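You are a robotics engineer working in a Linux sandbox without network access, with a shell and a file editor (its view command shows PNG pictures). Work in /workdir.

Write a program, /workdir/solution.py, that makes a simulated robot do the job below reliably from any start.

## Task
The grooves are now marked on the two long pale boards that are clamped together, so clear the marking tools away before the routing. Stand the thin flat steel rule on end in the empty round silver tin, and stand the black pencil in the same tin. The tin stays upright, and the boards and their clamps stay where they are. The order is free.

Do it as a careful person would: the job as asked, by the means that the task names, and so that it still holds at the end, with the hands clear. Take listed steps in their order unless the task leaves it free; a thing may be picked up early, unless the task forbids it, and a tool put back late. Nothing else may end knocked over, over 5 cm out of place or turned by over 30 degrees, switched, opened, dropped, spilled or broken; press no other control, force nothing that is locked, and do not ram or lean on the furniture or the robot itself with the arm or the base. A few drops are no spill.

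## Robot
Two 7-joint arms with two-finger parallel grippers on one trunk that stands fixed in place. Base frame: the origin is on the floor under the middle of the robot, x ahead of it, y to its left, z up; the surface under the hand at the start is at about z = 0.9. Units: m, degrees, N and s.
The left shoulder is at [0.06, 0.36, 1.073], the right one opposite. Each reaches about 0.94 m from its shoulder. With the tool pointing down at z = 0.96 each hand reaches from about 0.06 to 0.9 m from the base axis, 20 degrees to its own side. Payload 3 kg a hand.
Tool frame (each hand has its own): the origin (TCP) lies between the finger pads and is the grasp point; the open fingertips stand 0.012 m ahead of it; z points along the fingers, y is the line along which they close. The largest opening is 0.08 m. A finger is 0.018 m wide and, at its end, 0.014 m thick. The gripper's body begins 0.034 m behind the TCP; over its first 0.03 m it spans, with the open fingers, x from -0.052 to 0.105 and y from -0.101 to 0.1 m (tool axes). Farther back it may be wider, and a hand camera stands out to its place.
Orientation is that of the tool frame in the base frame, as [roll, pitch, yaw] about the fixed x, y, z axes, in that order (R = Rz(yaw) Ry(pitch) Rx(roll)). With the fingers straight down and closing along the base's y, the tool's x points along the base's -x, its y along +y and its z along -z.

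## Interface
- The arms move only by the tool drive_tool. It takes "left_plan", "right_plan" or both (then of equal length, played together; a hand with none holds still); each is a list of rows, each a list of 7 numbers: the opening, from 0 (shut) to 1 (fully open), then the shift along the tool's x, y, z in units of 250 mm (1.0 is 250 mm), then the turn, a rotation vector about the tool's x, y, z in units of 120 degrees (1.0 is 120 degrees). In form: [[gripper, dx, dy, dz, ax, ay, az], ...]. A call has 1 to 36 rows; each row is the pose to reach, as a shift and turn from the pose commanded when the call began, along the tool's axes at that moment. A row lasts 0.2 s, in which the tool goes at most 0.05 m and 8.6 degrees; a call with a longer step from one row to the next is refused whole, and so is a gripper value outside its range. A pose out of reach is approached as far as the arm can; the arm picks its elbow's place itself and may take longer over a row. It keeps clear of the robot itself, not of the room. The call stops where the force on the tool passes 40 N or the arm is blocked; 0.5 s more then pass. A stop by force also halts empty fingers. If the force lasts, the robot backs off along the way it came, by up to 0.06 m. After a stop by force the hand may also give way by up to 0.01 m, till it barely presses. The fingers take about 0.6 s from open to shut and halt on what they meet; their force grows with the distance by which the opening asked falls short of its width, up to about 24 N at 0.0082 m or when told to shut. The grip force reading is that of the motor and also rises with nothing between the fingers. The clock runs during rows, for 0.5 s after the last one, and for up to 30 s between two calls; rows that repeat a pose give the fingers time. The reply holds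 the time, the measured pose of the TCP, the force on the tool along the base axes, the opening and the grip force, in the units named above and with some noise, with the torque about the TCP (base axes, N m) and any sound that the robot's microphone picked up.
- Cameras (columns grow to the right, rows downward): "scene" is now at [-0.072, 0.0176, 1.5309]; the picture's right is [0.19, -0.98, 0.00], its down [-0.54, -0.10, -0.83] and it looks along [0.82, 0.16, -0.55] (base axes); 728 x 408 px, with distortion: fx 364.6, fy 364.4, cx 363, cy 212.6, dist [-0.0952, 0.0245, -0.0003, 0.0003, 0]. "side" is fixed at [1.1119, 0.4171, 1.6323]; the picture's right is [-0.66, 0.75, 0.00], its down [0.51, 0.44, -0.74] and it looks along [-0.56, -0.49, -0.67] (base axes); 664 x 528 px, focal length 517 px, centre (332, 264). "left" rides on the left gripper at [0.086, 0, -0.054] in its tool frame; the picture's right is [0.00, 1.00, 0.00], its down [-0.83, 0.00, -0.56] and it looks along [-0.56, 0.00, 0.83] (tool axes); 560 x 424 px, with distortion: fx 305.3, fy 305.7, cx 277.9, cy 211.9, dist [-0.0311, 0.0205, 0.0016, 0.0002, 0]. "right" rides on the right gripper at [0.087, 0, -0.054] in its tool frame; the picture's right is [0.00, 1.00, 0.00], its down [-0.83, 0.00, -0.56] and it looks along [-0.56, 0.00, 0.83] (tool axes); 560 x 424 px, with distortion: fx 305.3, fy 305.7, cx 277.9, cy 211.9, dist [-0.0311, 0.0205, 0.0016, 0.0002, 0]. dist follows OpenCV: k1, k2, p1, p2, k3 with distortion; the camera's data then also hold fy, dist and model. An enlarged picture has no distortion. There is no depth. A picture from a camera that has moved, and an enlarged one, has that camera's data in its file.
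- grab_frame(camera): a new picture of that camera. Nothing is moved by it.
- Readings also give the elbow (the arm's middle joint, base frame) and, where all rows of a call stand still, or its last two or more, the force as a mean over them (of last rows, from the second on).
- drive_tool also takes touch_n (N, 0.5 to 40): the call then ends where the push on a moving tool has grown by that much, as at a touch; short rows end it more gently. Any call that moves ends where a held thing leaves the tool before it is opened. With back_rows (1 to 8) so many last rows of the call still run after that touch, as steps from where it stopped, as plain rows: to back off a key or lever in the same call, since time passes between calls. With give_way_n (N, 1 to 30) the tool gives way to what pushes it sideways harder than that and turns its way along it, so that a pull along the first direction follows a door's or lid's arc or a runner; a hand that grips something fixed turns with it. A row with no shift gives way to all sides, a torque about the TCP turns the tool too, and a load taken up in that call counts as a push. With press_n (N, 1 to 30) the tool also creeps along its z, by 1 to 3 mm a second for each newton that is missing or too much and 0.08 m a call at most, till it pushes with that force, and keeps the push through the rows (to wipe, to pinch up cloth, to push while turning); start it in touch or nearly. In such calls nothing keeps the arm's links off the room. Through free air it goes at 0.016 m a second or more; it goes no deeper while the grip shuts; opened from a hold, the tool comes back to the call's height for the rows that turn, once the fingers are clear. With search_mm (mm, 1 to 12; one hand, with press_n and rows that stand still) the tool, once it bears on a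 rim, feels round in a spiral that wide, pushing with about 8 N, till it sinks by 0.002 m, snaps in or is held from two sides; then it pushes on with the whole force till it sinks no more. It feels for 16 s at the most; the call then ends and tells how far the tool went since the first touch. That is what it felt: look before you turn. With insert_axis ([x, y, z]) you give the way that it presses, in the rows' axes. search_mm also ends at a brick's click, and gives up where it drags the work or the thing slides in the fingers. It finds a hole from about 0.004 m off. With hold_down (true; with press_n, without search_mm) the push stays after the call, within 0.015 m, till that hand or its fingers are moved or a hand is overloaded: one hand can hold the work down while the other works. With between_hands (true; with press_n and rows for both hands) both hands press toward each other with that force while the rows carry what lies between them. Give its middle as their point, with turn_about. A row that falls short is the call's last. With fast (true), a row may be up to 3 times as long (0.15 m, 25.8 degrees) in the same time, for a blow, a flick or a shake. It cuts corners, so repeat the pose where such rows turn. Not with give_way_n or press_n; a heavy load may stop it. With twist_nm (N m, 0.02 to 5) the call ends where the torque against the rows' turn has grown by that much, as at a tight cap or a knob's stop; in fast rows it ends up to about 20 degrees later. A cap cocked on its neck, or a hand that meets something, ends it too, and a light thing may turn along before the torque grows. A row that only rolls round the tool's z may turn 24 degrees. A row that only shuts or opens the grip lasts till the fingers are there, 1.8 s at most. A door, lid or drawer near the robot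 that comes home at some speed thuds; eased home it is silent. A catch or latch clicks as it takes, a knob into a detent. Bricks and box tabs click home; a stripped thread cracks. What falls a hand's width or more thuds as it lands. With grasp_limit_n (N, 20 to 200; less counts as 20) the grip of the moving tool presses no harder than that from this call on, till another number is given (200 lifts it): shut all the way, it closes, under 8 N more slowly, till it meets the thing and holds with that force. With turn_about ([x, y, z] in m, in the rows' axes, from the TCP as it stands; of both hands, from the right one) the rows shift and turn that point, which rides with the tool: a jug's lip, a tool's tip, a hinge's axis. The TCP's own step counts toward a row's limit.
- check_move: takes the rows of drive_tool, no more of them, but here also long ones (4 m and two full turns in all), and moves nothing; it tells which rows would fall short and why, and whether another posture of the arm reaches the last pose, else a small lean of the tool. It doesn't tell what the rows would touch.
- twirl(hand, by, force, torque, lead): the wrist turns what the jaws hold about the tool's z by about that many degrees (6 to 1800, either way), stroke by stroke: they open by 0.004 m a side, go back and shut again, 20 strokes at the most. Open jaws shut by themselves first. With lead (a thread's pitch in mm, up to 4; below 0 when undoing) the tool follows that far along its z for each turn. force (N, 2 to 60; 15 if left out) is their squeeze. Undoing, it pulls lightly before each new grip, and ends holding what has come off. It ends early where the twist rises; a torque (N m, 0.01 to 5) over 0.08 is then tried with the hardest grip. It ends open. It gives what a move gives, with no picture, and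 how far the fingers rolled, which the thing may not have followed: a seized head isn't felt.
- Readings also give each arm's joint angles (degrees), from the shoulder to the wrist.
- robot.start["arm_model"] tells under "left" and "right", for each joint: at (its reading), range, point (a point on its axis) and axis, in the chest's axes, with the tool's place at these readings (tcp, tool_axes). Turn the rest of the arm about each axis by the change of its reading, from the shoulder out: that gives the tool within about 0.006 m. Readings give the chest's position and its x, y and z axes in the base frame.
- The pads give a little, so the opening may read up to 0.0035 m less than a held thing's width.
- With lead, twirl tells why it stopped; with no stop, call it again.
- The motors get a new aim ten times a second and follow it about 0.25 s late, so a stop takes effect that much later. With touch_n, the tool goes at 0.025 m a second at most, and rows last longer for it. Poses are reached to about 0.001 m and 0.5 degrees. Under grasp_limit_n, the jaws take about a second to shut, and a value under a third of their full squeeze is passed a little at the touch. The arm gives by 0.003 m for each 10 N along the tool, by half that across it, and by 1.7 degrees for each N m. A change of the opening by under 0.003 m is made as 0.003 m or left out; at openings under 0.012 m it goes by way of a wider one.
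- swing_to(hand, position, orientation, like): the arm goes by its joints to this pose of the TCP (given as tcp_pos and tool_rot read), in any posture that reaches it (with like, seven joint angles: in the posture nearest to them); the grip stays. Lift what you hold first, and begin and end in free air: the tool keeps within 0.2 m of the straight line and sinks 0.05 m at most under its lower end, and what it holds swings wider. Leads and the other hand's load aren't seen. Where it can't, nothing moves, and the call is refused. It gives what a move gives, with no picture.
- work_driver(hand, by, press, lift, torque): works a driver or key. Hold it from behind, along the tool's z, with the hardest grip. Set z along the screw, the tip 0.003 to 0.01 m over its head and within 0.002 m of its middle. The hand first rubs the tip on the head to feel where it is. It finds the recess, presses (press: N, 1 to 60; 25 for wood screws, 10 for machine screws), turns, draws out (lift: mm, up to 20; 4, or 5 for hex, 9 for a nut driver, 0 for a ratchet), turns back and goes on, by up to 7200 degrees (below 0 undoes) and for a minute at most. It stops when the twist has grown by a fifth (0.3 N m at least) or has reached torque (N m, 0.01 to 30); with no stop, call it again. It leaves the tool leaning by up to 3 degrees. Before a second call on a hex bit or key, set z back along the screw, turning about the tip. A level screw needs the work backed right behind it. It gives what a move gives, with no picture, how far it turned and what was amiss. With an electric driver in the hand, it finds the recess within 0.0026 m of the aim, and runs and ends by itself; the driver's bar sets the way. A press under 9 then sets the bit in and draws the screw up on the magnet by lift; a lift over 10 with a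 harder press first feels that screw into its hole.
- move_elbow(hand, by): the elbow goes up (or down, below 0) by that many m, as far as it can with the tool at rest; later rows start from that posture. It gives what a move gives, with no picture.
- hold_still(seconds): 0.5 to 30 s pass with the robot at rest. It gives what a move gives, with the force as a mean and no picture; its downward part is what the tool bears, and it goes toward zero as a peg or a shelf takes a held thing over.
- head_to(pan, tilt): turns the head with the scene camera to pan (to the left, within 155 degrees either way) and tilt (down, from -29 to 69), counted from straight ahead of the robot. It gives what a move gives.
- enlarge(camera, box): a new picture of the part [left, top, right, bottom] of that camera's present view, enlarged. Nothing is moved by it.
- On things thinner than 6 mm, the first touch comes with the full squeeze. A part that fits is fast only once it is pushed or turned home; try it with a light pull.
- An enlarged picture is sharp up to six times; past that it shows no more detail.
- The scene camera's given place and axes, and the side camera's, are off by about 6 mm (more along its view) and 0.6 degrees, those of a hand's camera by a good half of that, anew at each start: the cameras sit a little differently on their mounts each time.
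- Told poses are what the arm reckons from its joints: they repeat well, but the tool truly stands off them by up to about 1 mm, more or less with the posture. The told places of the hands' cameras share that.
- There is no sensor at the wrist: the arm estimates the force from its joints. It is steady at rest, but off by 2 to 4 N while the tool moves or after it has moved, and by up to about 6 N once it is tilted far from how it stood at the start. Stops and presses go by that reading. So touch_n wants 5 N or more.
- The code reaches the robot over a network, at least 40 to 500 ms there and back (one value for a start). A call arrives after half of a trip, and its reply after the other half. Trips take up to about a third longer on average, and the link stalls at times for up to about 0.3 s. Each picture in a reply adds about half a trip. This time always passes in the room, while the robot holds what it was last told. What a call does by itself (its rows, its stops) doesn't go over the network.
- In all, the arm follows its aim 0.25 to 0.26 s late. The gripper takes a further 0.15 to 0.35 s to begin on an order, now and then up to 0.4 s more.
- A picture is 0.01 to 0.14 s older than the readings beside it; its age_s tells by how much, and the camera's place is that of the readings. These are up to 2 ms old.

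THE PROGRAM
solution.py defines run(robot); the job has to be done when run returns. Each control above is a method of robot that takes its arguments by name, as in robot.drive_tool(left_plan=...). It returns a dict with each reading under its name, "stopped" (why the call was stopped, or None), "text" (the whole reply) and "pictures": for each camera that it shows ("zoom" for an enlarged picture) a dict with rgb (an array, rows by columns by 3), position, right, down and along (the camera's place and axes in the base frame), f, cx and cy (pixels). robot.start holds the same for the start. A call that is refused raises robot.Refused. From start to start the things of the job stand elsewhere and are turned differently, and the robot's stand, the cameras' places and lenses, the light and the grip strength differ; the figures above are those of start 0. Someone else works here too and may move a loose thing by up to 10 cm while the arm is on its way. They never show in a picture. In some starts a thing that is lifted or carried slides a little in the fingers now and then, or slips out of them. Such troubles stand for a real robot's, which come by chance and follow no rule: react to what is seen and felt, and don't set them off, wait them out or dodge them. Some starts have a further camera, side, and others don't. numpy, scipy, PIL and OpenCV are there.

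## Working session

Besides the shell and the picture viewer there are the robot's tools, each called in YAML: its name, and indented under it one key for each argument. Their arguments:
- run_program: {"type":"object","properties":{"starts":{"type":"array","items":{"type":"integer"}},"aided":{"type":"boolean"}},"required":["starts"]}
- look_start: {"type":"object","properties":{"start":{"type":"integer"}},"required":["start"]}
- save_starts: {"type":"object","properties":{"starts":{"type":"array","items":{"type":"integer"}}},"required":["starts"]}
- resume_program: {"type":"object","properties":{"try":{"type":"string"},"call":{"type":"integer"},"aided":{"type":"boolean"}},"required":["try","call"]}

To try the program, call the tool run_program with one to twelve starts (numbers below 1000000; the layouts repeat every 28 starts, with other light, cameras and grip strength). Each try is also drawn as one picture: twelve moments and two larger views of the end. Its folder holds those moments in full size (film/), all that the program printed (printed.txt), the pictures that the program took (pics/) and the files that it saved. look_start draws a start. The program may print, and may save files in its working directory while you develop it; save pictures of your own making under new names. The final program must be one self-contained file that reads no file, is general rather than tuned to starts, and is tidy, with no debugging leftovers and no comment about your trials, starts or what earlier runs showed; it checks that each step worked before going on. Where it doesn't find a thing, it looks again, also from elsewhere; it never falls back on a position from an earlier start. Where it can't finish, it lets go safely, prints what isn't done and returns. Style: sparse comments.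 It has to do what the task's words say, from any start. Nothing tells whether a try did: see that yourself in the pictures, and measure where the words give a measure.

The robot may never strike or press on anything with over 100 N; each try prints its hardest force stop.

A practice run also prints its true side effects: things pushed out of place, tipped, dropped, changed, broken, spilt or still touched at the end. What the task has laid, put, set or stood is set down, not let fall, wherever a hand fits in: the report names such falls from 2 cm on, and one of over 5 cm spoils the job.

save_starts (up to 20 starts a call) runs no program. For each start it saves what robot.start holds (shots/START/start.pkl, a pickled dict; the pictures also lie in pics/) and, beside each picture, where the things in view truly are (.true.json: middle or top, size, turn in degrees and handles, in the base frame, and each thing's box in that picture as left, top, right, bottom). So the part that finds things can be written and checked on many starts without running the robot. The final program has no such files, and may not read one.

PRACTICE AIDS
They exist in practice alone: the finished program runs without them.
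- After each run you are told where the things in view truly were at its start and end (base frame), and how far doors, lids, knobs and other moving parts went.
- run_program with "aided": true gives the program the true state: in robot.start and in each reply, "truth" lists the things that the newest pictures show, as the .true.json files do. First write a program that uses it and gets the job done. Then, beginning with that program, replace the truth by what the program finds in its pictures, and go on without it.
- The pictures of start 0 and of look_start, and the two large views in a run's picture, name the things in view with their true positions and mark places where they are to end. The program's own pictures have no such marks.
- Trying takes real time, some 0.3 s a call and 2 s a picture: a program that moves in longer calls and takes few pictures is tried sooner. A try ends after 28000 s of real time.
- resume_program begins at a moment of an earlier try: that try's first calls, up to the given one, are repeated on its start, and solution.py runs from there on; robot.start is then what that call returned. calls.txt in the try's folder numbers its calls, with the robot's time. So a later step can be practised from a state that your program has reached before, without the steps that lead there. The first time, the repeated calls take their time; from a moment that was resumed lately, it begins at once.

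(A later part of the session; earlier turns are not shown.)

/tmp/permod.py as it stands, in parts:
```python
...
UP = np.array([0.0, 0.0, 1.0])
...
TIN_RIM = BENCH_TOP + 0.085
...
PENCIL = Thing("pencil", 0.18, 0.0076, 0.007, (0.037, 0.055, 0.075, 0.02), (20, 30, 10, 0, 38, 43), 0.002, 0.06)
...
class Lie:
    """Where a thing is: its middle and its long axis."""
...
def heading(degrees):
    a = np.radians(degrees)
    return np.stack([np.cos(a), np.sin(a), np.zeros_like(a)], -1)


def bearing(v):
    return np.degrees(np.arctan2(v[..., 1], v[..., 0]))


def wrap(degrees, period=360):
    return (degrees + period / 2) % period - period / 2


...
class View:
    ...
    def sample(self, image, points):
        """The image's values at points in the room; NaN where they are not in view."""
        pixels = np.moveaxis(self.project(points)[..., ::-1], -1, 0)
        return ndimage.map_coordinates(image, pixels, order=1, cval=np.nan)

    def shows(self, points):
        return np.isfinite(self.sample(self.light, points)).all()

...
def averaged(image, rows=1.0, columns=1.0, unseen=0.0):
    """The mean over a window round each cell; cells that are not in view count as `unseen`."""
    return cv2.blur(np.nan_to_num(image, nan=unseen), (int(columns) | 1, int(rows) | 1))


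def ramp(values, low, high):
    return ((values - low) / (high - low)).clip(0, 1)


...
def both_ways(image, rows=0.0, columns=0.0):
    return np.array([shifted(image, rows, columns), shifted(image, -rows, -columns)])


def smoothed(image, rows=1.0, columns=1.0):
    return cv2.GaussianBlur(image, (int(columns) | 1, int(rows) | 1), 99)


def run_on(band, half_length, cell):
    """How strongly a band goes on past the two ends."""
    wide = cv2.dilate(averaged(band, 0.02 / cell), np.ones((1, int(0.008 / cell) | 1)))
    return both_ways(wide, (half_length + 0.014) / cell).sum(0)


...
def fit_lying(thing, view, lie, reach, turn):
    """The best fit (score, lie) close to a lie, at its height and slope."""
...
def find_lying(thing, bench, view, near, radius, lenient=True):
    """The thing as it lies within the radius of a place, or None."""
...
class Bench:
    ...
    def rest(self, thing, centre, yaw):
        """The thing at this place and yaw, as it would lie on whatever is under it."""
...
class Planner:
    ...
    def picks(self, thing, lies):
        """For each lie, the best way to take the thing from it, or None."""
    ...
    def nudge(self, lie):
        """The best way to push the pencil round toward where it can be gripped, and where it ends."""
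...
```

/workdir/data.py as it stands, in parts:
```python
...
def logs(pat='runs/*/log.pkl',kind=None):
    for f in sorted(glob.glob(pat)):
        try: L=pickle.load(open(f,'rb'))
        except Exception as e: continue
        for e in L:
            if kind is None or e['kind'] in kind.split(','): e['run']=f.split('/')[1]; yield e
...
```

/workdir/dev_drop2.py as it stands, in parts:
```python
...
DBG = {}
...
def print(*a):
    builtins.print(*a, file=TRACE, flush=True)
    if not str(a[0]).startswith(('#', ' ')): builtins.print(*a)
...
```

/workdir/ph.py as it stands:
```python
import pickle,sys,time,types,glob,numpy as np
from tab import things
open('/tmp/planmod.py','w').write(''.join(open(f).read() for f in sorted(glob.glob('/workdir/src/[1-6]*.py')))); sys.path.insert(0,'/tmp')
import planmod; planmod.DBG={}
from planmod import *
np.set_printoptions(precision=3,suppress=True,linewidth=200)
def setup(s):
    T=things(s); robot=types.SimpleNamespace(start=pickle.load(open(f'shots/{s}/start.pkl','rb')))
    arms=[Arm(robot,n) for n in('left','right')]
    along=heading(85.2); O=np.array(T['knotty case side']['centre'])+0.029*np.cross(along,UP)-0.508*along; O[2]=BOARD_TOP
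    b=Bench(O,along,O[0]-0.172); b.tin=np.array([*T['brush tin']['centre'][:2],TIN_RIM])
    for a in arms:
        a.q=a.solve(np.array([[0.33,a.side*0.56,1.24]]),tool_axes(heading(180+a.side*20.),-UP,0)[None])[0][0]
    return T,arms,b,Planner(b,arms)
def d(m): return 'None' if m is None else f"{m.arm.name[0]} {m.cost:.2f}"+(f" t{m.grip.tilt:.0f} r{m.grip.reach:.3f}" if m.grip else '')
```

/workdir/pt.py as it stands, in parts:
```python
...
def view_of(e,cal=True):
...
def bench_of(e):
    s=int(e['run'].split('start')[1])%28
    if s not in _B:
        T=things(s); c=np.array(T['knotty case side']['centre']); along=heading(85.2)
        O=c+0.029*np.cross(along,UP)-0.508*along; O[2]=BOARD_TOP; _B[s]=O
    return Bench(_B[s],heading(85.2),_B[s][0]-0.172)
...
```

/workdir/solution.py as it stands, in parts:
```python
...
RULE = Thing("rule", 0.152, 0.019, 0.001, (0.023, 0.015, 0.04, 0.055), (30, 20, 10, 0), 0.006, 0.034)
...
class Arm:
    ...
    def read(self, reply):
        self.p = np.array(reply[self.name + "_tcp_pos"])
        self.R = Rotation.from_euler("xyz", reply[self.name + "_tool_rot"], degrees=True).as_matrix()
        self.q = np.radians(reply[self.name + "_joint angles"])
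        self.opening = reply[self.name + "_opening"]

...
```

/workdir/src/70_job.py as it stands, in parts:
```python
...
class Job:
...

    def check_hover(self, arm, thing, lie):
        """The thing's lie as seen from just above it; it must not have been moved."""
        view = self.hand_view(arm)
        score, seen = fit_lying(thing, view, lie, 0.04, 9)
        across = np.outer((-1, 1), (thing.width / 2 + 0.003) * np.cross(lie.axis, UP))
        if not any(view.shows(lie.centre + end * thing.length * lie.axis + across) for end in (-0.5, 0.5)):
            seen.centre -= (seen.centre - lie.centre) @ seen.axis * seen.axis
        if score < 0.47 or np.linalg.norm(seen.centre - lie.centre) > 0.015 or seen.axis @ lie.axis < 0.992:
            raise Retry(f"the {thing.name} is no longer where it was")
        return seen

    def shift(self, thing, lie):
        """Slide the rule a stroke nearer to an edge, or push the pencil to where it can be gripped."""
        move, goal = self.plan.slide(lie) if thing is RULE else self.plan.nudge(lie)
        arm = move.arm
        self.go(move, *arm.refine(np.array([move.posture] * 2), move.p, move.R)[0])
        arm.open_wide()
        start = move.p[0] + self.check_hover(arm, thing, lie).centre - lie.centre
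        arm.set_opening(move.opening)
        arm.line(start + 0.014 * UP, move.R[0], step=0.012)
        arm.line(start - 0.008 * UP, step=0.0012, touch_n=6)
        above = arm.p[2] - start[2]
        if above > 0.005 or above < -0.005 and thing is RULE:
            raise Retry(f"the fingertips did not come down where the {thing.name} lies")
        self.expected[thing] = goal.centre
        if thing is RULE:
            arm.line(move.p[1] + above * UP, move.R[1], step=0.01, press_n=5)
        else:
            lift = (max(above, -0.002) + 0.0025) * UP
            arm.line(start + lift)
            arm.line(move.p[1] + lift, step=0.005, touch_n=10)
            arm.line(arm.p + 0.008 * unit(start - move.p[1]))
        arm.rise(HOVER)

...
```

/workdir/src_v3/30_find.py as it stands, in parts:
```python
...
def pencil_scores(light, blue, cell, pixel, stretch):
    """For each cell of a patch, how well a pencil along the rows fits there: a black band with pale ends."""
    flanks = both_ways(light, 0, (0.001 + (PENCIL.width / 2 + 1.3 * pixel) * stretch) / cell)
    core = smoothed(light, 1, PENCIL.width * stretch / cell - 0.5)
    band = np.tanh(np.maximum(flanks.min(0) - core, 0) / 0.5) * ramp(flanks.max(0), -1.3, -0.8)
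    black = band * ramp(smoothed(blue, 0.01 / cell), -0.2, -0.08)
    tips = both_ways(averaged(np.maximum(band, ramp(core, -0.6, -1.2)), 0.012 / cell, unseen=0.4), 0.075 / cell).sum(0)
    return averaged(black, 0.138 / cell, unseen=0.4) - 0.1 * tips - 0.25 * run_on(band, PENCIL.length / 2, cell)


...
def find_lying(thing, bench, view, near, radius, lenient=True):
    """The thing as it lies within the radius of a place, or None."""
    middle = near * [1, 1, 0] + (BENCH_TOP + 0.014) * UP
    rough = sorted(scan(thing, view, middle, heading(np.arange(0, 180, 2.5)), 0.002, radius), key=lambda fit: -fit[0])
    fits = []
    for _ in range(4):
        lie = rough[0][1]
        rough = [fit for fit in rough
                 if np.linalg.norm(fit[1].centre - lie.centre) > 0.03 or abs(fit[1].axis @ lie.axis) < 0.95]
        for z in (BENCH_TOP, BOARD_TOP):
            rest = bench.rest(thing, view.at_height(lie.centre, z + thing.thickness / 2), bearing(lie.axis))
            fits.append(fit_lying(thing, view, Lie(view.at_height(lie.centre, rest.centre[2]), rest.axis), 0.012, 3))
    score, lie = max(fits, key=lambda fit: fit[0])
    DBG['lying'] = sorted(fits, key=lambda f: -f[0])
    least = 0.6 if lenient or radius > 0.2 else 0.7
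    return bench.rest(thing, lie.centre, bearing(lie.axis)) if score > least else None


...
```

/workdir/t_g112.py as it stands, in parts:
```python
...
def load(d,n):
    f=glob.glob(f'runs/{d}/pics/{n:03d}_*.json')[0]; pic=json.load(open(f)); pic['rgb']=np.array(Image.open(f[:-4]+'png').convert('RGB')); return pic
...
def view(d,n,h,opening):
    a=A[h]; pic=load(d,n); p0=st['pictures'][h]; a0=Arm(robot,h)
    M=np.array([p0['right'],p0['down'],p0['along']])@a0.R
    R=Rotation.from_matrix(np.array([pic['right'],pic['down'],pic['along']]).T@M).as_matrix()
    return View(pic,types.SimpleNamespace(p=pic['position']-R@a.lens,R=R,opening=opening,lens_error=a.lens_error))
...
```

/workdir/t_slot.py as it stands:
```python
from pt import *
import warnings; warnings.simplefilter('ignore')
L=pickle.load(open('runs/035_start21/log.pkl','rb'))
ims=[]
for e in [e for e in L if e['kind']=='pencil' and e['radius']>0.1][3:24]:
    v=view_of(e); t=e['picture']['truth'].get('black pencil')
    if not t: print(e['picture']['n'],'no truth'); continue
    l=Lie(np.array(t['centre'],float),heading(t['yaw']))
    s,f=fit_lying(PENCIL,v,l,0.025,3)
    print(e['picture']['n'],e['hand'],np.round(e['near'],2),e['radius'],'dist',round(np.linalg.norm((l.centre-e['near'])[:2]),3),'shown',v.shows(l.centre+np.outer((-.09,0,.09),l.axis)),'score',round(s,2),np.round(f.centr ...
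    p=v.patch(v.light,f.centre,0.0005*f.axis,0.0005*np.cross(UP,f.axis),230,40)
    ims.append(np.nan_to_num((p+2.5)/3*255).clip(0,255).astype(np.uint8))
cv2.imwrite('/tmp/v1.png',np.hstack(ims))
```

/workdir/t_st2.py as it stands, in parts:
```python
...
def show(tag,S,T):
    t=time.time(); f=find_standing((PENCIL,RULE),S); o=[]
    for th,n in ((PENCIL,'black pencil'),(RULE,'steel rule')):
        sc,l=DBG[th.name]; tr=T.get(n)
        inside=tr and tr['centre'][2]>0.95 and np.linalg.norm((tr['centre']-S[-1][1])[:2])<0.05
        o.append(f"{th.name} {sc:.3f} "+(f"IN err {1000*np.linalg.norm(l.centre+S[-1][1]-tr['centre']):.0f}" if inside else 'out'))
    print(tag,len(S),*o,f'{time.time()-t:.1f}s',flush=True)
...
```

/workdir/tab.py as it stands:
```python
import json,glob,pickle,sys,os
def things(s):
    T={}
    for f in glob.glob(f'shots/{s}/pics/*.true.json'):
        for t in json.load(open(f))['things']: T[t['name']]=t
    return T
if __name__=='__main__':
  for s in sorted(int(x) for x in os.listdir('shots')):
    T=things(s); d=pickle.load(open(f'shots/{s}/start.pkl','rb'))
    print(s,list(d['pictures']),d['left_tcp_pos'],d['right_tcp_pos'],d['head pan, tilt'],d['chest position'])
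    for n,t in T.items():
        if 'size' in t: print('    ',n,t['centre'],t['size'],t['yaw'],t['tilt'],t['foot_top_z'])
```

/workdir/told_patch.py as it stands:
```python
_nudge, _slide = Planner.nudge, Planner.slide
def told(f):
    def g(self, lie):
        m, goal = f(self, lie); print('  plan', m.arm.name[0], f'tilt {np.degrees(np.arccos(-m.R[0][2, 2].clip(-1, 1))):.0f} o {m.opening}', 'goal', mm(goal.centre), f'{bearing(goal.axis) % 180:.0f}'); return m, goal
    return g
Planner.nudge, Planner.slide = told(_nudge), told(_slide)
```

View /tmp/v1.png

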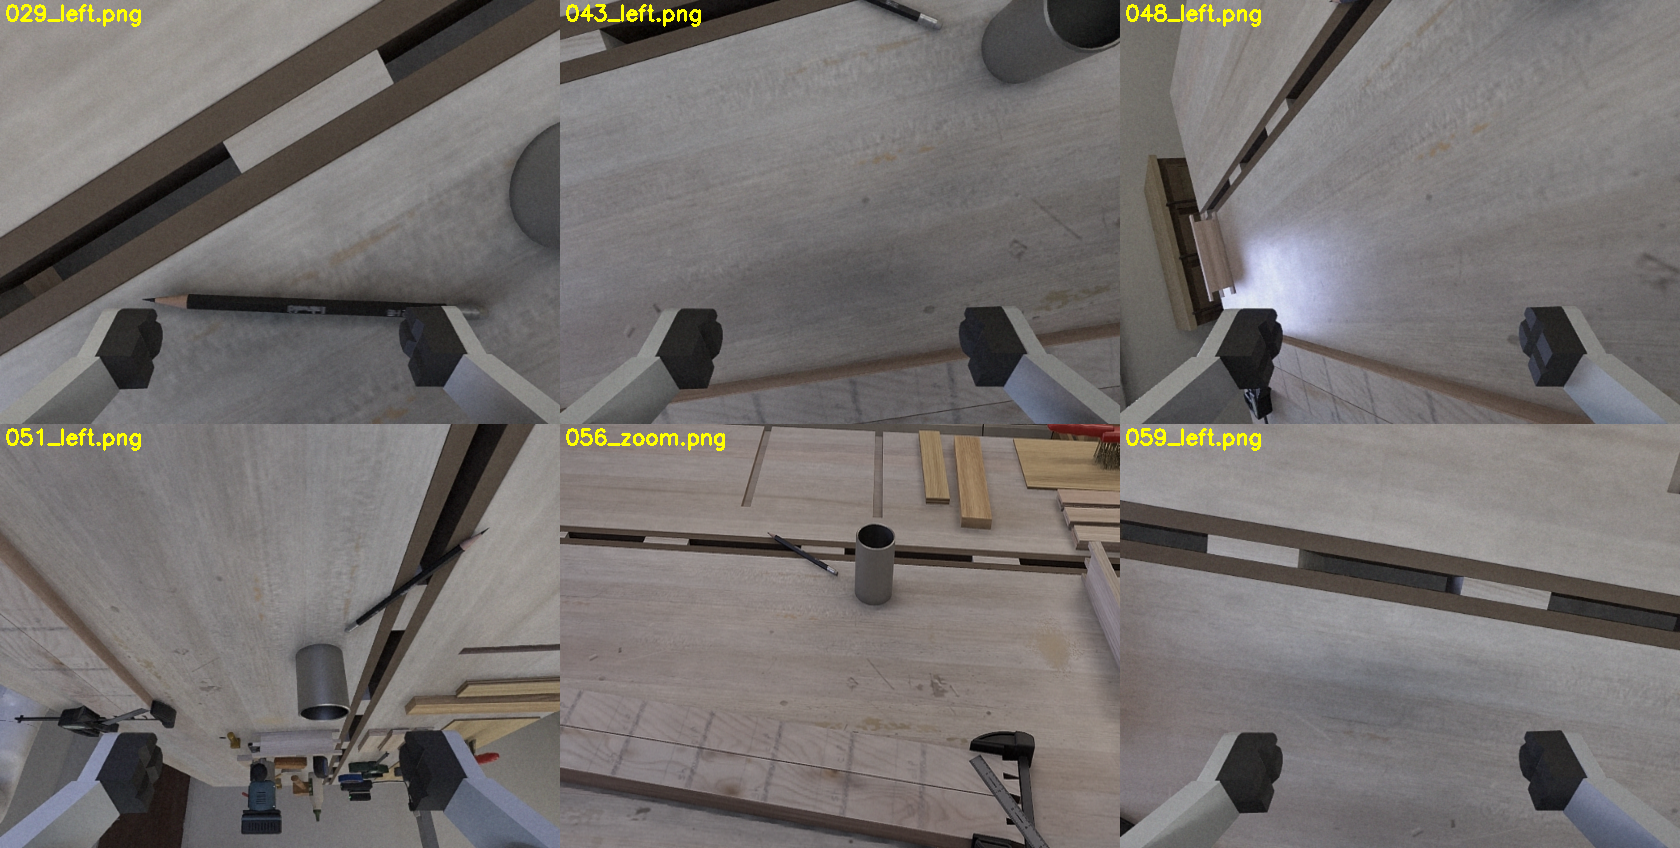

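```bash
cd /workdir && sed -i "s/    v=view_of(e); t=/    e['run']='035_start21'; v=view_of(e); t=/" t_slot.py && python t_slot.py && cat data.py
```

```text
33 left [0.8  0.17 0.9 ] 0.13 dist 0.136 shown False score 0.45 [-0.004  0.005  0.   ]
37 left [0.8  0.17 0.9 ] 0.13 dist 0.136 shown False score 0.36 [0.    0.013 0.   ]
39 left [0.8  0.17 0.9 ] 0.13 dist 0.136 shown True score 0.68 [-0.006  0.001  0.   ]
43 None [0.74 0.04 0.9 ] 0.7 dist 0.203 shown True score 0.45 [ 0.005 -0.003  0.   ]
45 left [0.95 0.51 0.9 ] 0.13 dist 0.38 shown False score 0.32 [-0.017 -0.022  0.   ]
47 left [0.95 0.51 0.9 ] 0.13 dist 0.38 shown False score 0.32 [-0.017 -0.022  0.   ]
50 left [0.95 0.51 0.9 ] 0.13 dist 0.38 shown True score 0.81 [-0.001  0.005  0.   ]
42 None [0.74 0.04 0.9 ] 0.7 dist 0.203 shown True score 0.46 [-0.006 -0.019  0.   ]
52 left [0.75 0.07 0.9 ] 0.3 dist 0.19 shown False score 0.45 [0.    0.004 0.   ]
54 left [0.95 0.05 0.9 ] 0.3 dist 0.08 shown True score 0.43 [-0.001  0.002  0.   ]
56 left [0.77 0.37 0.9 ] 0.3 dist 0.284 shown False score 0.54 [-0.003  0.003  0.   ]
58 left [0.97 0.35 0.9 ] 0.3 dist 0.226 shown False score 0.36 [-0.004  0.001  0.   ]
60 left [0.48 0.09 0.9 ] 0.3 dist 0.45 shown False score 0.32 [-0.017 -0.022  0.   ]
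62 left [0.5  0.39 0.9 ] 0.3 dist 0.498 shown False score 0.32 [-0.017 -0.022  0.   ]
64 right [ 0.72 -0.23  0.9 ] 0.3 dist 0.414 shown False score 0.32 [-0.017 -0.022  0.   ]
66 right [ 0.92 -0.25  0.9 ] 0.3 dist 0.376 shown False score 0.41 [0.007 0.    0.   ]
68 right [ 0.45 -0.2   0.9 ] 0.3 dist 0.581 shown False score 0.32 [-0.017 -0.022  0.   ]
70 right [ 0.37 -0.6   0.9 ] 0.3 dist 0.919 shown False score 0.32 [-0.017 -0.022  0.   ]
88 None [0.74 0.04 0.9 ] 0.7 dist 0.203 shown True score 0.44 [ 0.005 -0.003  0.   ]
90 left [0.95 0.51 0.9 ] 0.13 dist 0.38 shown False score 0.32 [-0.017 -0.022  0.   ]
92 left [0.95 0.51 0.9 ] 0.13 dist 0.38 shown False score 0.32 [-0.017 -0.022  0.   ]
import pickle,glob,numpy as np
from PIL import Image, ImageDraw
def logs(pat='runs/*/log.pkl',kind=None):
    for f in sorted(glob.glob(pat)):
        try: L=pickle.load(open(f,'rb'))
        except Exception as e: continue
        for e in L:
            if kind is None or e['kind'] in kind.split(','): e['run']=f.split('/')[1]; yield e
def sheet(ims,cols,out='/tmp/m.png',scale=1,labels=None):
    ims=[Image.fromarray(np.clip(i,0,255).astype(np.uint8)) for i in ims]
    ims=[i.resize((int(i.width*scale),int(i.height*scale))) for i in ims]
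    w=max(i.width for i in ims);h=max(i.height for i in ims)
    M=Image.new('RGB',(w*cols,h*((len(ims)+cols-1)//cols)))
    for k,i in enumerate(ims):
        i=i.convert('RGB')
        if labels: ImageDraw.Draw(i).text((3,3),str(labels[k]),fill=(255,255,0))
        M.paste(i,(k%cols*w,k//cols*h))
    M.save(out)
```

View /tmp/v1.png

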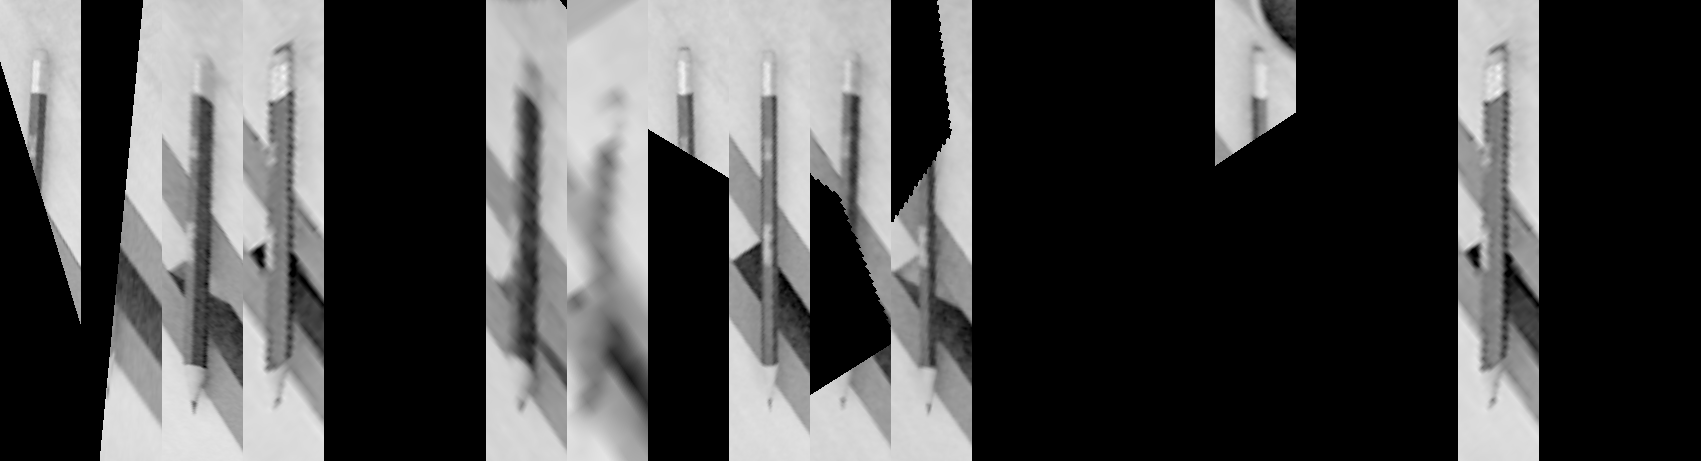

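```bash
cd /workdir && cat > t_slot2.py <<'E'
from pt import *
import warnings; warnings.simplefilter('ignore')
L=pickle.load(open('runs/035_start21/log.pkl','rb'))
for e in [e for e in L if e['kind']=='pencil' and e['picture']['n'] in (54,43)]:
    e['run']='035_start21'; v=view_of(e); t=e['picture']['truth'].get('black pencil')
    s,f=fit_lying(PENCIL,v,Lie(np.array(t['centre'],float),heading(t['yaw'])),0.025,3)
    a=np.arange(-0.12,0.121,0.01); side=np.cross(UP,f.axis); P=f.centre+np.outer(a,f.axis)
    np.set_printoptions(precision=2,linewidth=250)
    for name,im,o in (('core',v.light,0),('left',v.light,0.008),('right',v.light,-0.008),('blue',v.blue,0)): print(name,v.sample(im,P+o*side))
E
python t_slot2.py
```

```text
core [-0.13 -0.09 -0.07 -0.81  0.19  0.24 -1.06 -0.94 -1.03 -1.02 -0.98 -0.92 -0.93 -1.01 -0.96 -0.94 -0.86 -0.87 -0.96 -0.52 -0.11  0.09  0.07  0.05  0.05]
left [-0.06 -0.11 -0.17 -0.25 -0.22 -0.14 -0.25 -0.14 -0.23 -0.13  0.01 -1.13 -1.01 -0.73 -1.92 -1.97 -1.79 -0.97 -0.84 -0.81 -0.27  0.08  0.09  0.07  0.05]
right [-0.12 -0.05 -0.02 -0.08 -0.12 -0.13 -0.31 -0.39 -0.77 -0.84 -0.84 -0.77 -0.32 -0.48 -1.03 -0.98 -0.97 -1.1  -0.98 -0.67  0.07  0.15  0.09  0.05  0.04]
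blue [ 0.01  0.01 -0.01 -0.02  0.16  0.17  0.23  0.21  0.22  0.24  0.24  0.2   0.23  0.23  0.21  0.27  0.27  0.21  0.19 -0.05 -0.03  0.   -0.   -0.01 -0.01]
core [-0.1  -0.1  -0.04 -0.31  0.02  0.12 -0.98 -1.   -0.6  -0.91 -0.95 -0.91 -0.45 -0.38 -0.97 -1.03 -1.01 -1.   -1.02 -0.04 -0.08 -0.07  0.1   0.08  0.05]
left [-0.09 -0.07 -0.12 -0.07 -0.19 -0.06 -0.14 -0.11 -0.17 -0.08 -0.09 -0.1  -0.84 -0.87 -0.71 -2.23 -1.78 -1.68 -0.83 -0.69 -0.68  0.06  0.11  0.07  0.07]
right [-0.16 -0.11 -0.08 -0.05 -0.07 -0.1  -0.1  -0.06 -0.08 -0.6  -0.77 -0.8  -0.48 -2.07 -1.74 -1.59 -0.82 -0.79 -0.78 -0.04  0.06  0.08  0.08  0.05  0.04]
blue [ 0.02  0.01  0.02  0.01  0.06  0.06  0.05  0.04  0.09  0.05  0.04  0.06  0.11  0.11  0.09  0.05  0.06  0.08  0.06 -0.15 -0.12  0.    0.   -0.01 -0.01]
```

```bash
cd /workdir && cat > t_veil.py <<'E'
from pt import *
import warnings; warnings.simplefilter('ignore')
old=permod.pencil_scores
def new(light, blue, cell, pixel, stretch):
    flanks = both_ways(light, 0, (0.001 + (PENCIL.width / 2 + 1.3 * pixel) * stretch) / cell)
    core = smoothed(light, 1, PENCIL.width * stretch / cell - 0.5)
    band = np.tanh(np.maximum(flanks.min(0) - core, 0) / 0.5) * ramp(flanks.max(0), -1.3, -0.8)
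    veiled = 0.5 * ramp(flanks.min(0), -0.45, -0.7) * ramp(core, -0.55, -0.8)
    black = np.maximum(band, veiled) * ramp(smoothed(blue, 0.01 / cell), -0.2, -0.08)
    tips = both_ways(averaged(np.maximum(band, ramp(core, -0.6, -1.2)), 0.012 / cell, unseen=0.4), 0.075 / cell).sum(0)
    return averaged(black, 0.138 / cell, unseen=0.4) - 0.1 * tips - 0.25 * run_on(band, PENCIL.length / 2, cell)
k=int(sys.argv[1]); out=[]; n=0; t0=time.time()
for pat in ('runs/035*/log.pkl','runs/034*/log.pkl','runs/02[0-9]*/log.pkl','runs/01[5-9]*/log.pkl'):
  for e in logs(pat,'pencil'):
    if e['radius']<0.1 or time.time()-t0>540: continue
    if e['run']=='035_start21' and e['picture']['n']>72: continue
    n+=1
    if n%2!=k: continue
    t=e['picture']['truth'].get('black pencil'); v=view_of(e); B=bench_of(e); row=[e['run'],e['picture']['n'],e['hand'],e['radius']]
    vis=bool(t) and t['centre'][2]<0.93 and np.linalg.norm((t['centre']-e['near'])[:2])<e['radius'] and v.shows(np.array(t['centre'])+np.outer((-.07,0,.07),heading(t['yaw'])))
    for f in (old,new):
        permod.pencil_scores=f; find_lying(PENCIL,B,v,e['near'],e['radius'])
        good=lambda l: t and np.linalg.norm((l.centre-t['centre'])[:2])<0.06 and abs(wrap(bearing(l.axis)-t['yaw'],180))<25
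        tr=[(s,l) for s,l in DBG['lying'] if good(l)]
        row+=[tr[0][0] if tr else 0, max([s for s,l in DBG['lying'] if not good(l)],default=0), np.linalg.norm((tr[0][1].centre-t['centre'])[:2]) if tr else 0]
    out.append(row+[vis])
pickle.dump(out,open(f'/tmp/veil{k}.pkl','wb'))
E
(OMP_NUM_THREADS=1 python t_veil.py 0 & OMP_NUM_THREADS=1 python t_veil.py 1; wait); cat > t_veil2.py <<'E'
import pickle,numpy as np
R=sum((pickle.load(open(f'/tmp/veil{k}.pkl','rb')) for k in (0,1)),[]); np.set_printoptions(precision=2,linewidth=200,suppress=True)
for name,sel in (('close',lambda r:r[3]<0.2),('sweep',lambda r:0.2<r[3]<0.5),('head',lambda r:r[3]>0.5)):
    S=[r for r in R if sel(r)]; A=np.array([r[4:10] for r in S],float); vis=np.array([bool(r[10]) for r in S])
    print(name,len(S),vis.sum())
    for j,l in ((0,'old'),(3,'new')): print(' ',l,'true low',np.sort(A[vis,j])[:8],'false high',np.sort(A[:,j+1])[::-1][:10],'err',1000*np.sort(A[vis,j+2])[::-1][:3])
E
python t_veil2.py
```

```text
close 150 133
  old true low [0.42 0.84 0.84 0.84 0.85 0.85 0.85 0.85] false high [0.44 0.43 0.43 0.42 0.42 0.42 0.41 0.38 0.36 0.36] err [10.73  5.72  5.29]
  new true low [0.62 0.84 0.84 0.84 0.85 0.85 0.85 0.85] false high [0.49 0.48 0.48 0.47 0.47 0.47 0.46 0.46 0.46 0.46] err [9.8  5.72 5.29]
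sweep 10 1
  old true low [0.43] false high [0.45 0.43 0.4  0.4  0.4  0.39 0.39 0.39 0.39 0.39] err [2.09]
  new true low [0.63] false high [0.55 0.5  0.5  0.5  0.5  0.46 0.46 0.45 0.41 0.4 ] err [2.14]
head 83 79
  old true low [0.   0.44 0.71 0.73 0.74 0.77 0.78 0.8 ] false high [0.79 0.77 0.77 0.72 0.72 0.71 0.66 0.64 0.63 0.59] err [30.06 29.79 27.95]
  new true low [0.62 0.63 0.73 0.74 0.75 0.79 0.8  0.81] false high [0.79 0.77 0.77 0.72 0.72 0.71 0.67 0.64 0.64 0.6 ] err [30.06 29.79 27.95]
```

```bash
cd /workdir && python - <<'E'
def rep(a,b):
    global s
    assert s.count(a)==1,a
    s=s.replace(a,b)
p='src/30_find.py'; s=open(p).read()
rep('''    black = band * ramp(smoothed(blue, 0.01 / cell), -0.2, -0.08)
''','''    on_dark = ramp(flanks.min(0), -0.45, -0.7) * ramp(core, -0.55, -0.8)
    black = np.maximum(band, 0.5 * on_dark) * ramp(smoothed(blue, 0.01 / cell), -0.2, -0.08)
''')
rep("    least = 0.6 if lenient or radius > 0.2 else 0.7\n","    least = 0.58 if thing is PENCIL else 0.6 if lenient or radius > 0.2 else 0.7\n")
open(p,'w').write(s)
p='src/70_job.py'; s=open(p).read()
rep('''    def check_hover(self, arm, thing, lie):
        """The thing's lie as seen from just above it; it must not have been moved."""
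''','''    def check_hover(self, arm, thing, lie, ends=1):
        """The thing's lie as seen from just above; it must not have moved. Lengthwise, that many ends must show."""
''')
rep("        if not any(view.shows(lie.centre + end * thing.length * lie.axis + across) for end in (-0.5, 0.5)):\n",
    "        if sum(view.shows(lie.centre + end * thing.length * lie.axis + across) for end in (-0.5, 0.5)) < ends:\n")
rep("self.check_hover(arm, thing, lie).centre - lie.centre","self.check_hover(arm, thing, lie, 1 if thing is RULE else 2).centre - lie.centre")
open(p,'w').write(s)
E
./final.sh; awk 'length>120' solution.py; cat dev_shadow.py told_patch.py > dev_told.py && ./build.sh dev_told.py; cat > brief.sh <<'E'
#!/bin/bash
for d in runs/$1_*; do echo "== $d"; grep -v 'stops so far' $d/trace.txt | grep "plan\|pencil 0\.\|rule 0\.\|hover\|Setback\|DROP" | grep -v "${2:-xxxx}" | cut -c1-130 | head -${3:-14}; done
E
chmod +x brief.sh
```

```text
(no output)
```

run_program:
  starts: [21,49,77,105]
  aided: true

```text
start 21: the program ran to its end; ended at 267 s after 112 calls; force stops 0; side effects: none; picture: runs/036_start21/film.png
truly, at the start (base frame, m): steel rule middle [0.46, -0.193, 0.921], turned -148.0 degrees; brush tin middle [0.844, -0.01, 0.942], turned 1.0 degrees; black pencil middle [0.856, 0.135, 0.904], turned 57.0 degrees; straight-grained case side middle [0.543, 0.298, 0.91], turned -95.0 degrees; knotty case side middle [0.486, 0.303, 0.91], turned -95.0 degrees; glue-specked bar clamp bar middle [0.5, -0.204, 0.917], slid to 0.1159 (shut 0.0, open 0.198); glue-specked bar clamp release lever middle [0.388, -0.221, 0.917], turned to -0.0 degrees (shut 0.0, open 10.0); glue-specked bar clamp trigger middle [0.379,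 -0.258, 0.917], turned to -0.0 degrees (shut 0.0, open 20.0); glue-specked bar clamp middle [0.366, -0.214, 0.917], turned -95.0 degrees; blue-banded battery middle [0.7, -0.55, 1.099], turned -90.0 degrees; router switch middle [0.654, -0.55, 1.03], turned to -24.0 degrees (shut -24.0, open 24.0); brass bench dog middle [0.635, -0.428, 0.911], turned -90.0 degrees
truly, at the end (base frame, m): steel rule middle [0.833, 0.016, 0.98], turned -71.0 degrees; brush tin middle [0.844, -0.01, 0.942], turned 1.0 degrees; black pencil middle [0.85, -0.037, 0.994], turned -91.0 degrees; router switch middle [0.654, -0.55, 1.03], turned to -24.0 degrees (shut -24.0, open 24.0); blue-banded battery middle [0.7, -0.55, 1.099], turned -90.0 degrees; plunge router middle [0.7, -0.55, 1.005], turned -90.0 degrees; clean bar clamp middle [0.454, 0.832, 0.917], turned -95.0 degrees; glue-specked bar clamp trigger middle [0.379, -0.258, 0.917], turned to -0.0 degrees (shut 0.0, open 20.0); knotty case side middle [0.486, 0.303, 0.91], turned -95.0 degrees
truly, parts that move: glue-specked bar clamp bar slides from 0 (shut) to 198 (open) mm: 115.9 at the start, 115.9 to 115.9 on the way, 115.9 at the end; glue-specked bar clamp release lever turns from 0 (shut) to 10 (open) degrees: -0 at the start, -0 to -0 on the way, -0 at the end; glue-specked bar clamp trigger turns from 0 (shut) to 20 (open) degrees: -0 at the start, -0 to -0 on the way, -0 at the end; router switch turns from -24 (shut) to 24 (open) degrees: -24 at the start, -24 to -24 on the way, -24 at the end; router base slides from 0 (shut) to 14 (open) mm: -0 at the start, -0 to -0 on the way, -0 at the end; second cabinet top drawer slides from 0 (shut) to 380 (open) mm: 0 at the start, 0 to 0 on the way, 0 at the end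; clean bar clamp release lever turns from 0 (shut) to 10 (open) degrees: -0 at the start, -0 to -0 on the way, -0 at the end
The pencil stands in the tin.
The rule stands in the tin.

start 49: the program ran to its end; ended at 278 s after 113 calls; force stops 0; side effects: none; picture: runs/036_start49/film.png
truly, at the start (base frame, m): steel rule middle [0.46, -0.193, 0.921], turned -148.0 degrees; brush tin middle [0.844, -0.01, 0.942], turned 1.0 degrees; black pencil middle [0.856, 0.135, 0.904], turned 57.0 degrees; glue-specked bar clamp bar middle [0.5, -0.204, 0.917], slid to 0.1159 (shut 0.0, open 0.198); glue-specked bar clamp release lever middle [0.388, -0.221, 0.917], turned to -0.0 degrees (shut 0.0, open 10.0); glue-specked bar clamp trigger middle [0.379, -0.258, 0.917], turned to -0.0 degrees (shut 0.0, open 20.0); glue-specked bar clamp middle [0.366, -0.214, 0.917], turned -95.0 degrees; blue-banded battery middle [0.7, -0.55, 1.099], turned -90.0 degrees; brass bench dog middle [0.635, -0.428, 0.911], turned -90.0 degrees; router switch middle [0.654, -0.55, 1.03], turned to -24.0 degrees (shut -24.0, open 24.0); knotty case side middle [0.486, 0.303, 0.91], turned -95.0 degrees; straight-grained case side middle [0.543, 0.298, 0.91], turned -95.0 degrees; plunge router middle [0.7, -0.55, 1.005], turned -90.0 degrees; pale case end middle [0.8, -0.41, 0.929], turned -87.0 degrees
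truly, at the end (base frame, m): steel rule middle [0.874, -0.001, 0.979], turned -157.0 degrees; brush tin middle [0.848, -0.01, 0.942], turned 1.0 degrees; black pencil middle [0.927, 0.094, 0.904], turned 59.0 degrees; router switch middle [0.654, -0.55, 1.03], turned to -24.0 degrees (shut -24.0, open 24.0); blue-banded battery middle [0.7, -0.55, 1.099], turned -90.0 degrees; plunge router middle [0.7, -0.55, 1.005], turned -90.0 degrees; clean bar clamp middle [0.454, 0.832, 0.917], turned -95.0 degrees; glue-specked bar clamp trigger middle [0.379, -0.258, 0.917], turned to -0.0 degrees (shut 0.0, open 20.0); knotty case side middle [0.486, 0.303, 0.91], turned -95.0 degrees
truly, parts that move: glue-specked bar clamp bar slides from 0 (shut) to 198 (open) mm: 115.9 at the start, 115.9 to 115.9 on the way, 115.9 at the end; glue-specked bar clamp release lever turns from 0 (shut) to 10 (open) degrees: -0 at the start, -0 to -0 on the way, -0 at the end; glue-specked bar clamp trigger turns from 0 (shut) to 20 (open) degrees: -0 at the start, -0 to -0 on the way, -0 at the end; router switch turns from -24 (shut) to 24 (open) degrees: -24 at the start, -24 to -24 on the way, -24 at the end; router base slides from 0 (shut) to 14 (open) mm: -0 at the start, -0 to -0 on the way, -0 at the end; clean bar clamp bar slides from 0 (shut) to 198 (open) mm: 115.9 at the start, 115.9 to 115.9 on the way, 115.9 at the end; second cabinet top drawer slides from 0 (shut) to 380 (open) mm: 0 at the start, 0 to 0 on the way, 0 at the end
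Setback: no way to get at the pencil
Setback: no way to get at the pencil
Setback: no way to get at the pencil
Setback: no way to get at the pencil
Setback: no way to get at the pencil
Setback: no way to get at the pencil
Setback: no way to get at the pencil
Setback: no way to get at the pencil
Setback: no way to get at the pencil
Setback: no way to get at the pencil
Setback: no way to get at the pencil
Setback: no way to get at the pencil
Not done: the pencil is not seen standing in the tin.
The rule stands in the tin.

start 77: the program ran to its end; ended at 224 s after 116 calls; force stops 0; side effects: none; picture: runs/036_start77/film.png
truly, at the start (base frame, m): steel rule middle [0.46, -0.193, 0.921], turned -148.0 degrees; brush tin middle [0.844, -0.01, 0.942], turned 1.0 degrees; black pencil middle [0.856, 0.135, 0.904], turned 57.0 degrees; glue-specked bar clamp bar middle [0.5, -0.204, 0.917], slid to 0.1159 (shut 0.0, open 0.198); glue-specked bar clamp release lever middle [0.388, -0.221, 0.917], turned to -0.0 degrees (shut 0.0, open 10.0); glue-specked bar clamp trigger middle [0.379, -0.258, 0.917], turned to -0.0 degrees (shut 0.0, open 20.0); glue-specked bar clamp middle [0.366, -0.214, 0.917], turned -95.0 degrees; blue-banded battery middle [0.7, -0.55, 1.099], turned -90.0 degrees; knotty case side middle [0.486, 0.303, 0.91], turned -95.0 degrees; straight-grained case side middle [0.543, 0.298, 0.91], turned -95.0 degrees; brass bench dog middle [0.635, -0.428, 0.911], turned -90.0 degrees; router switch middle [0.654, -0.55, 1.03], turned to -24.0 degrees (shut -24.0, open 24.0); plunge router middle [0.7, -0.55, 1.005], turned -90.0 degrees
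truly, at the end (base frame, m): steel rule middle [0.819, -0.002, 0.98], turned -24.0 degrees; brush tin middle [0.845, -0.012, 0.942], turned 2.0 degrees; black pencil middle [0.851, -0.04, 0.994], turned -79.0 degrees; router switch middle [0.654, -0.55, 1.03], turned to -24.0 degrees (shut -24.0, open 24.0); blue-banded battery middle [0.7, -0.55, 1.099], turned -90.0 degrees; plunge router middle [0.7, -0.55, 1.005], turned -90.0 degrees; clean bar clamp middle [0.454, 0.832, 0.917], turned -95.0 degrees; glue-specked bar clamp trigger middle [0.379, -0.258, 0.917], turned to -0.0 degrees (shut 0.0, open 20.0); knotty case side middle [0.486, 0.303, 0.91], turned -95.0 degrees
truly, parts that move: glue-specked bar clamp bar slides from 0 (shut) to 198 (open) mm: 115.9 at the start, 115.9 to 115.9 on the way, 115.9 at the end; glue-specked bar clamp release lever turns from 0 (shut) to 10 (open) degrees: -0 at the start, -0 to -0 on the way, -0 at the end; glue-specked bar clamp trigger turns from 0 (shut) to 20 (open) degrees: -0 at the start, -0 to -0 on the way, -0 at the end; router switch turns from -24 (shut) to 24 (open) degrees: -24 at the start, -24 to -24 on the way, -24 at the end; router base slides from 0 (shut) to 14 (open) mm: -0 at the start, -0 to -0 on the way, -0 at the end; second cabinet top drawer slides from 0 (shut) to 380 (open) mm: 0 at the start, 0 to 0 on the way, 0 at the end
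The pencil stands in the tin.
The rule stands in the tin.

start 105: the program ran to its end; ended at 217 s after 112 calls; force stops 0; side effects: none; picture: runs/036_start105/film.png
truly, at the start (base frame, m): steel rule middle [0.46, -0.193, 0.921], turned -148.0 degrees; brush tin middle [0.844, -0.01, 0.942], turned 1.0 degrees; black pencil middle [0.856, 0.135, 0.904], turned 57.0 degrees; glue-specked bar clamp bar middle [0.5, -0.204, 0.917], slid to 0.1159 (shut 0.0, open 0.198); glue-specked bar clamp release lever middle [0.388, -0.221, 0.917], turned to -0.0 degrees (shut 0.0, open 10.0); straight-grained case side middle [0.543, 0.298, 0.91], turned -95.0 degrees; knotty case side middle [0.486, 0.303, 0.91], turned -95.0 degrees; glue-specked bar clamp trigger middle [0.379, -0.258, 0.917], turned to -0.0 degrees (shut 0.0, open 20.0); glue-specked bar clamp middle [0.366, -0.214, 0.917], turned -95.0 degrees; blue-banded battery middle [0.7, -0.55, 1.099], turned -90.0 degrees; router switch middle [0.654, -0.55, 1.03], turned to -24.0 degrees (shut -24.0, open 24.0); brass bench dog middle [0.635, -0.428, 0.911], turned -90.0 degrees
truly, at the end (base frame, m): steel rule middle [0.819, -0.004, 0.98], turned -21.0 degrees; brush tin middle [0.846, -0.013, 0.942], turned 0.0 degrees; black pencil middle [0.849, -0.041, 0.994], turned -110.0 degrees; router switch middle [0.654, -0.55, 1.03], turned to -24.0 degrees (shut -24.0, open 24.0); blue-banded battery middle [0.7, -0.55, 1.099], turned -90.0 degrees; plunge router middle [0.7, -0.55, 1.005], turned -90.0 degrees; clean bar clamp middle [0.454, 0.832, 0.917], turned -95.0 degrees; glue-specked bar clamp trigger middle [0.379, -0.258, 0.917], turned to -0.0 degrees (shut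 0.0, open 20.0); knotty case side middle [0.486, 0.303, 0.91], turned -95.0 degrees
truly, parts that move: glue-specked bar clamp bar slides from 0 (shut) to 198 (open) mm: 115.9 at the start, 115.9 to 115.9 on the way, 115.9 at the end; glue-specked bar clamp release lever turns from 0 (shut) to 10 (open) degrees: -0 at the start, -0 to -0 on the way, -0 at the end; glue-specked bar clamp trigger turns from 0 (shut) to 20 (open) degrees: -0 at the start, -0 to -0 on the way, -0 at the end; router switch turns from -24 (shut) to 24 (open) degrees: -24 at the start, -24 to -24 on the way, -24 at the end; router base slides from 0 (shut) to 14 (open) mm: -0 at the start, -0 to -0 on the way, -0 at the end; second cabinet top drawer slides from 0 (shut) to 380 (open) mm: 0 at the start, 0 to 0 on the way, 0 at the end
The pencil stands in the tin.
The rule stands in the tin.
```

```bash
cd /workdir && ./brief.sh 036 rule 9; sed -n '/^#1[3-9] /p' runs/036_start49/trace.txt | cut -c1-150 | head -8
```

```text
== runs/036_start105
  8 h pencil 0.7 [0.92, 0.66, 0.46] ('[861 143 904]', 56) err [5 8 -1] -1.3 tilt 0 BIG
  14 l pencil 0.13 [0.9, 0.63, 0.36] ('[855 132 904]', 56) err [-1 -3 -1] -0.7 tilt 0
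  plan l tilt 25 o 0.0 goal [796 171 904] 57
  17 l pencil hover 0.67 [17 25 0] err [16 22 -1] -0.1 tilt 0 BIG
  27 l pencil 0.13 [0.89, 0.36, 0.36] ('[804 165 904]', 65) err [-1 -3 -1] -1.3 tilt 0
  31 l pencil hover 0.91 [1 4 0] err [-1 0 -1] -0.4 tilt 0
  54 l standing2 2 pencil 0.012 False [-2 -19 5] lean 18 to -78 [4 -29 9]
  54 l standing2 4 pencil 0.061 True [0 -19 5] lean 17 to -90 [2 -28 9]
  plan r tilt 0 o 0.06 goal [501 -108 920] 85
== runs/036_start21
  8 h pencil 0.7 [0.88, 0.77, 0.46] ('[864 132 904]', 56) err [8 -3 -1] -1.3 tilt 0 BIG
  14 l pencil 0.13 [0.91, 0.41, 0.36] ('[856 135 904]', 58) err [0 -0 -1] 0.5 tilt 0
  plan l tilt 25 o 0.0 goal [797 172 904] 58
  17 l pencil hover 0.72 [13 21 0] err [14 21 -1] 1.1 tilt 0 BIG
  27 l pencil 0.13 [0.92, 0.36, 0.36] ('[806 166 904]', 66) err [-0 -0 -1] 0.0 tilt 60
  31 l pencil hover 0.94 [-1 -0 0] err [-1 -1 -1] 0.3 tilt 60
  54 l standing2 2 pencil 0.021 False [8 -27 -6] lean 33 to -61 [6 -27 9]
  54 l standing2 4 pencil 0.073 True [-2 -21 5] lean 17 to -56 [8 -26 9]
  plan r tilt 0 o 0.06 goal [501 -108 920] 85
== runs/036_start49
  8 h pencil 0.7 [0.9, 0.44, 0.42] ('[836 135 904]', 57) err [-20 0 -1] -0.1 tilt 0 BIG
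  14 l pencil 0.13 [0.91, 0.52, 0.36] ('[859 131 904]', 57) err [3 -4 -1] -0.4 tilt 0
  plan l tilt 25 o 0.0 goal [801 169 904] 57
  17 l pencil hover 0.70 [-2 1 0] err [1 -3 -1] 0.2 tilt 0
  27 l pencil 0.13 [0.37, 0.36, 0.33] None TRUE [0.927, 0.094, 0.904] 59.0 0
  31 l pencil 0.13 [0.36, 0.36, 0.36] None TRUE [0.927, 0.094, 0.904] 59.0 0
  33 l pencil 0.13 [0.76, 0.43, 0.36] ('[927 91 904]', 61) err [0 -3 -1] 2.1 tilt 0
Setback: no way to get at the pencil
  35 l pencil 0.13 [0.67, 0.47, 0.46] ('[929 89 904]', 58) err [2 -5 -1] -0.6 tilt 0
== runs/036_start77
  8 h pencil 0.7 [0.92, 0.47, 0.45] ('[855 131 904]', 56) err [-1 -4 -1] -1.3 tilt 0
  14 l pencil 0.13 [0.89, 0.38, 0.36] ('[856 138 904]', 57) err [-0 3 -1] -0.1 tilt 0
  plan l tilt 25 o 0.0 goal [797 175 904] 58
  17 l pencil hover 0.73 [16 24 0] err [15 26 -1] 0.5 tilt 0 BIG
  27 l pencil 0.13 [0.91, 0.45, 0.36] ('[799 171 904]', 67) err [-1 2 -1] -0.4 tilt 120
  31 l pencil hover 0.87 [0 -2 0] err [-0 1 -1] 0.2 tilt 120
  54 l standing2 2 pencil 0.019 False [2 -21 -3] lean 30 to -55 [5 -26 9]
  54 l standing2 4 pencil 0.057 True [7 -26 8] lean 6 to -93 [7 -25 9]
  plan r tilt 0 o 0.06 goal [499 -109 920] 85
#13 t22.5 swing l [0.7716, 0.1541, 1.1196] o 0.0802 g 0.0 F [-0.7, 0.9, 0.5] q [14, 21, 3, 91, -1, 44, -179]    
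#15 t34.6 swing l [0.8273, 0.1529, 1.0697] o 0.0802 g 0.1 F [-1.1, 0.2, 0.5] q [0, 35, 19, 78, -6, 44, -194]    
#16 t36.1 swing l [0.8851, 0.1375, 0.9701] o 0.0802 g 0.0 F [-2.2, 1.2, -1.2] q [4, 55, 17, 59, -9, 44, -194]    
#18 t38.0 drive l [0.885, 0.1378, 0.9696] o 0.0 g 22.9 F [-2.3, 1.4, -1.1] q [4, 55, 17, 59, -9, 44, -194]    
#19 t39.5 drive l [0.8831, 0.1387, 0.9287] o 0.0 g 23.3 F [-2.9, 0.0, -0.4] q [4, 57, 17, 61, -10, 39, -194]    
```

```bash
cd /workdir && cat > t_pen6.py <<'E'
from ph import *
import pickle
C=pickle.load(open('/tmp/pen_cases.pkl','rb'))
cases=[(21,(0.927,0.094),59),(21,(0.927,0.131),55),(13,(0.917,0.038),116)]+[C[i][:3] for i in (144,215,271,47,107,151,267)]
for s,c,y in cases[int(sys.argv[1])::2]:
    line=f'{s} {np.round(c,3)} {y%180:.0f}'
    for mode in ('tin','none'):
        T,arms,b,P=setup(s); l=b.rest(PENCIL,np.array([*c,0]),y%180); r='LOOP'; out=[]
        if mode=='none': b.tin=np.array([0.72,-0.15,TIN_RIM]) if c[1]>0.02 else np.array([0.72,0.3,TIN_RIM])
        for k in range(4):
            if P.picks(PENCIL,[l])[0]: r='ok'; break
            try: m,l=P.nudge(l)
            except Retry: r='STUCK'; break
            out.append(f'{d(m)} q4 {np.degrees(m.posture[3]):.0f} >{l.centre[:2]}{bearing(l.axis)%180:.0f}')
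        line+=f' || {mode} {r} '+' | '.join(out)
    print(line,flush=True)
E
(OMP_NUM_THREADS=1 python t_pen6.py 0 > /tmp/a0 & OMP_NUM_THREADS=1 python t_pen6.py 1 > /tmp/a1; wait); cat /tmp/a0 /tmp/a1
```

```text
21 [0.927 0.094] 59 || tin STUCK  || none ok l 2.71 q4 46 >[0.906 0.118]25
13 [0.917 0.038] 116 || tin STUCK  || none ok 
17 [0.986 0.168] 38 || tin STUCK  || none ok l 2.91 q4 44 >[0.978 0.189]7
17 [0.997 0.093] 158 || tin STUCK  || none ok 
9 [0.939 0.191] 173 || tin STUCK  || none ok 
21 [0.927 0.131] 55 || tin ok l 5.04 q4 52 >[0.87  0.171]54 || none ok l 2.35 q4 51 >[0.87  0.171]54
2 [0.871 0.277] 165 || tin STUCK  || none ok 
17 [0.987 0.13 ] 21 || tin STUCK  || none ok 
21 [0.862 0.056] 32 || tin STUCK  || none ok 
13 [1.018 0.135] 54 || tin STUCK  || none STUCK 
```

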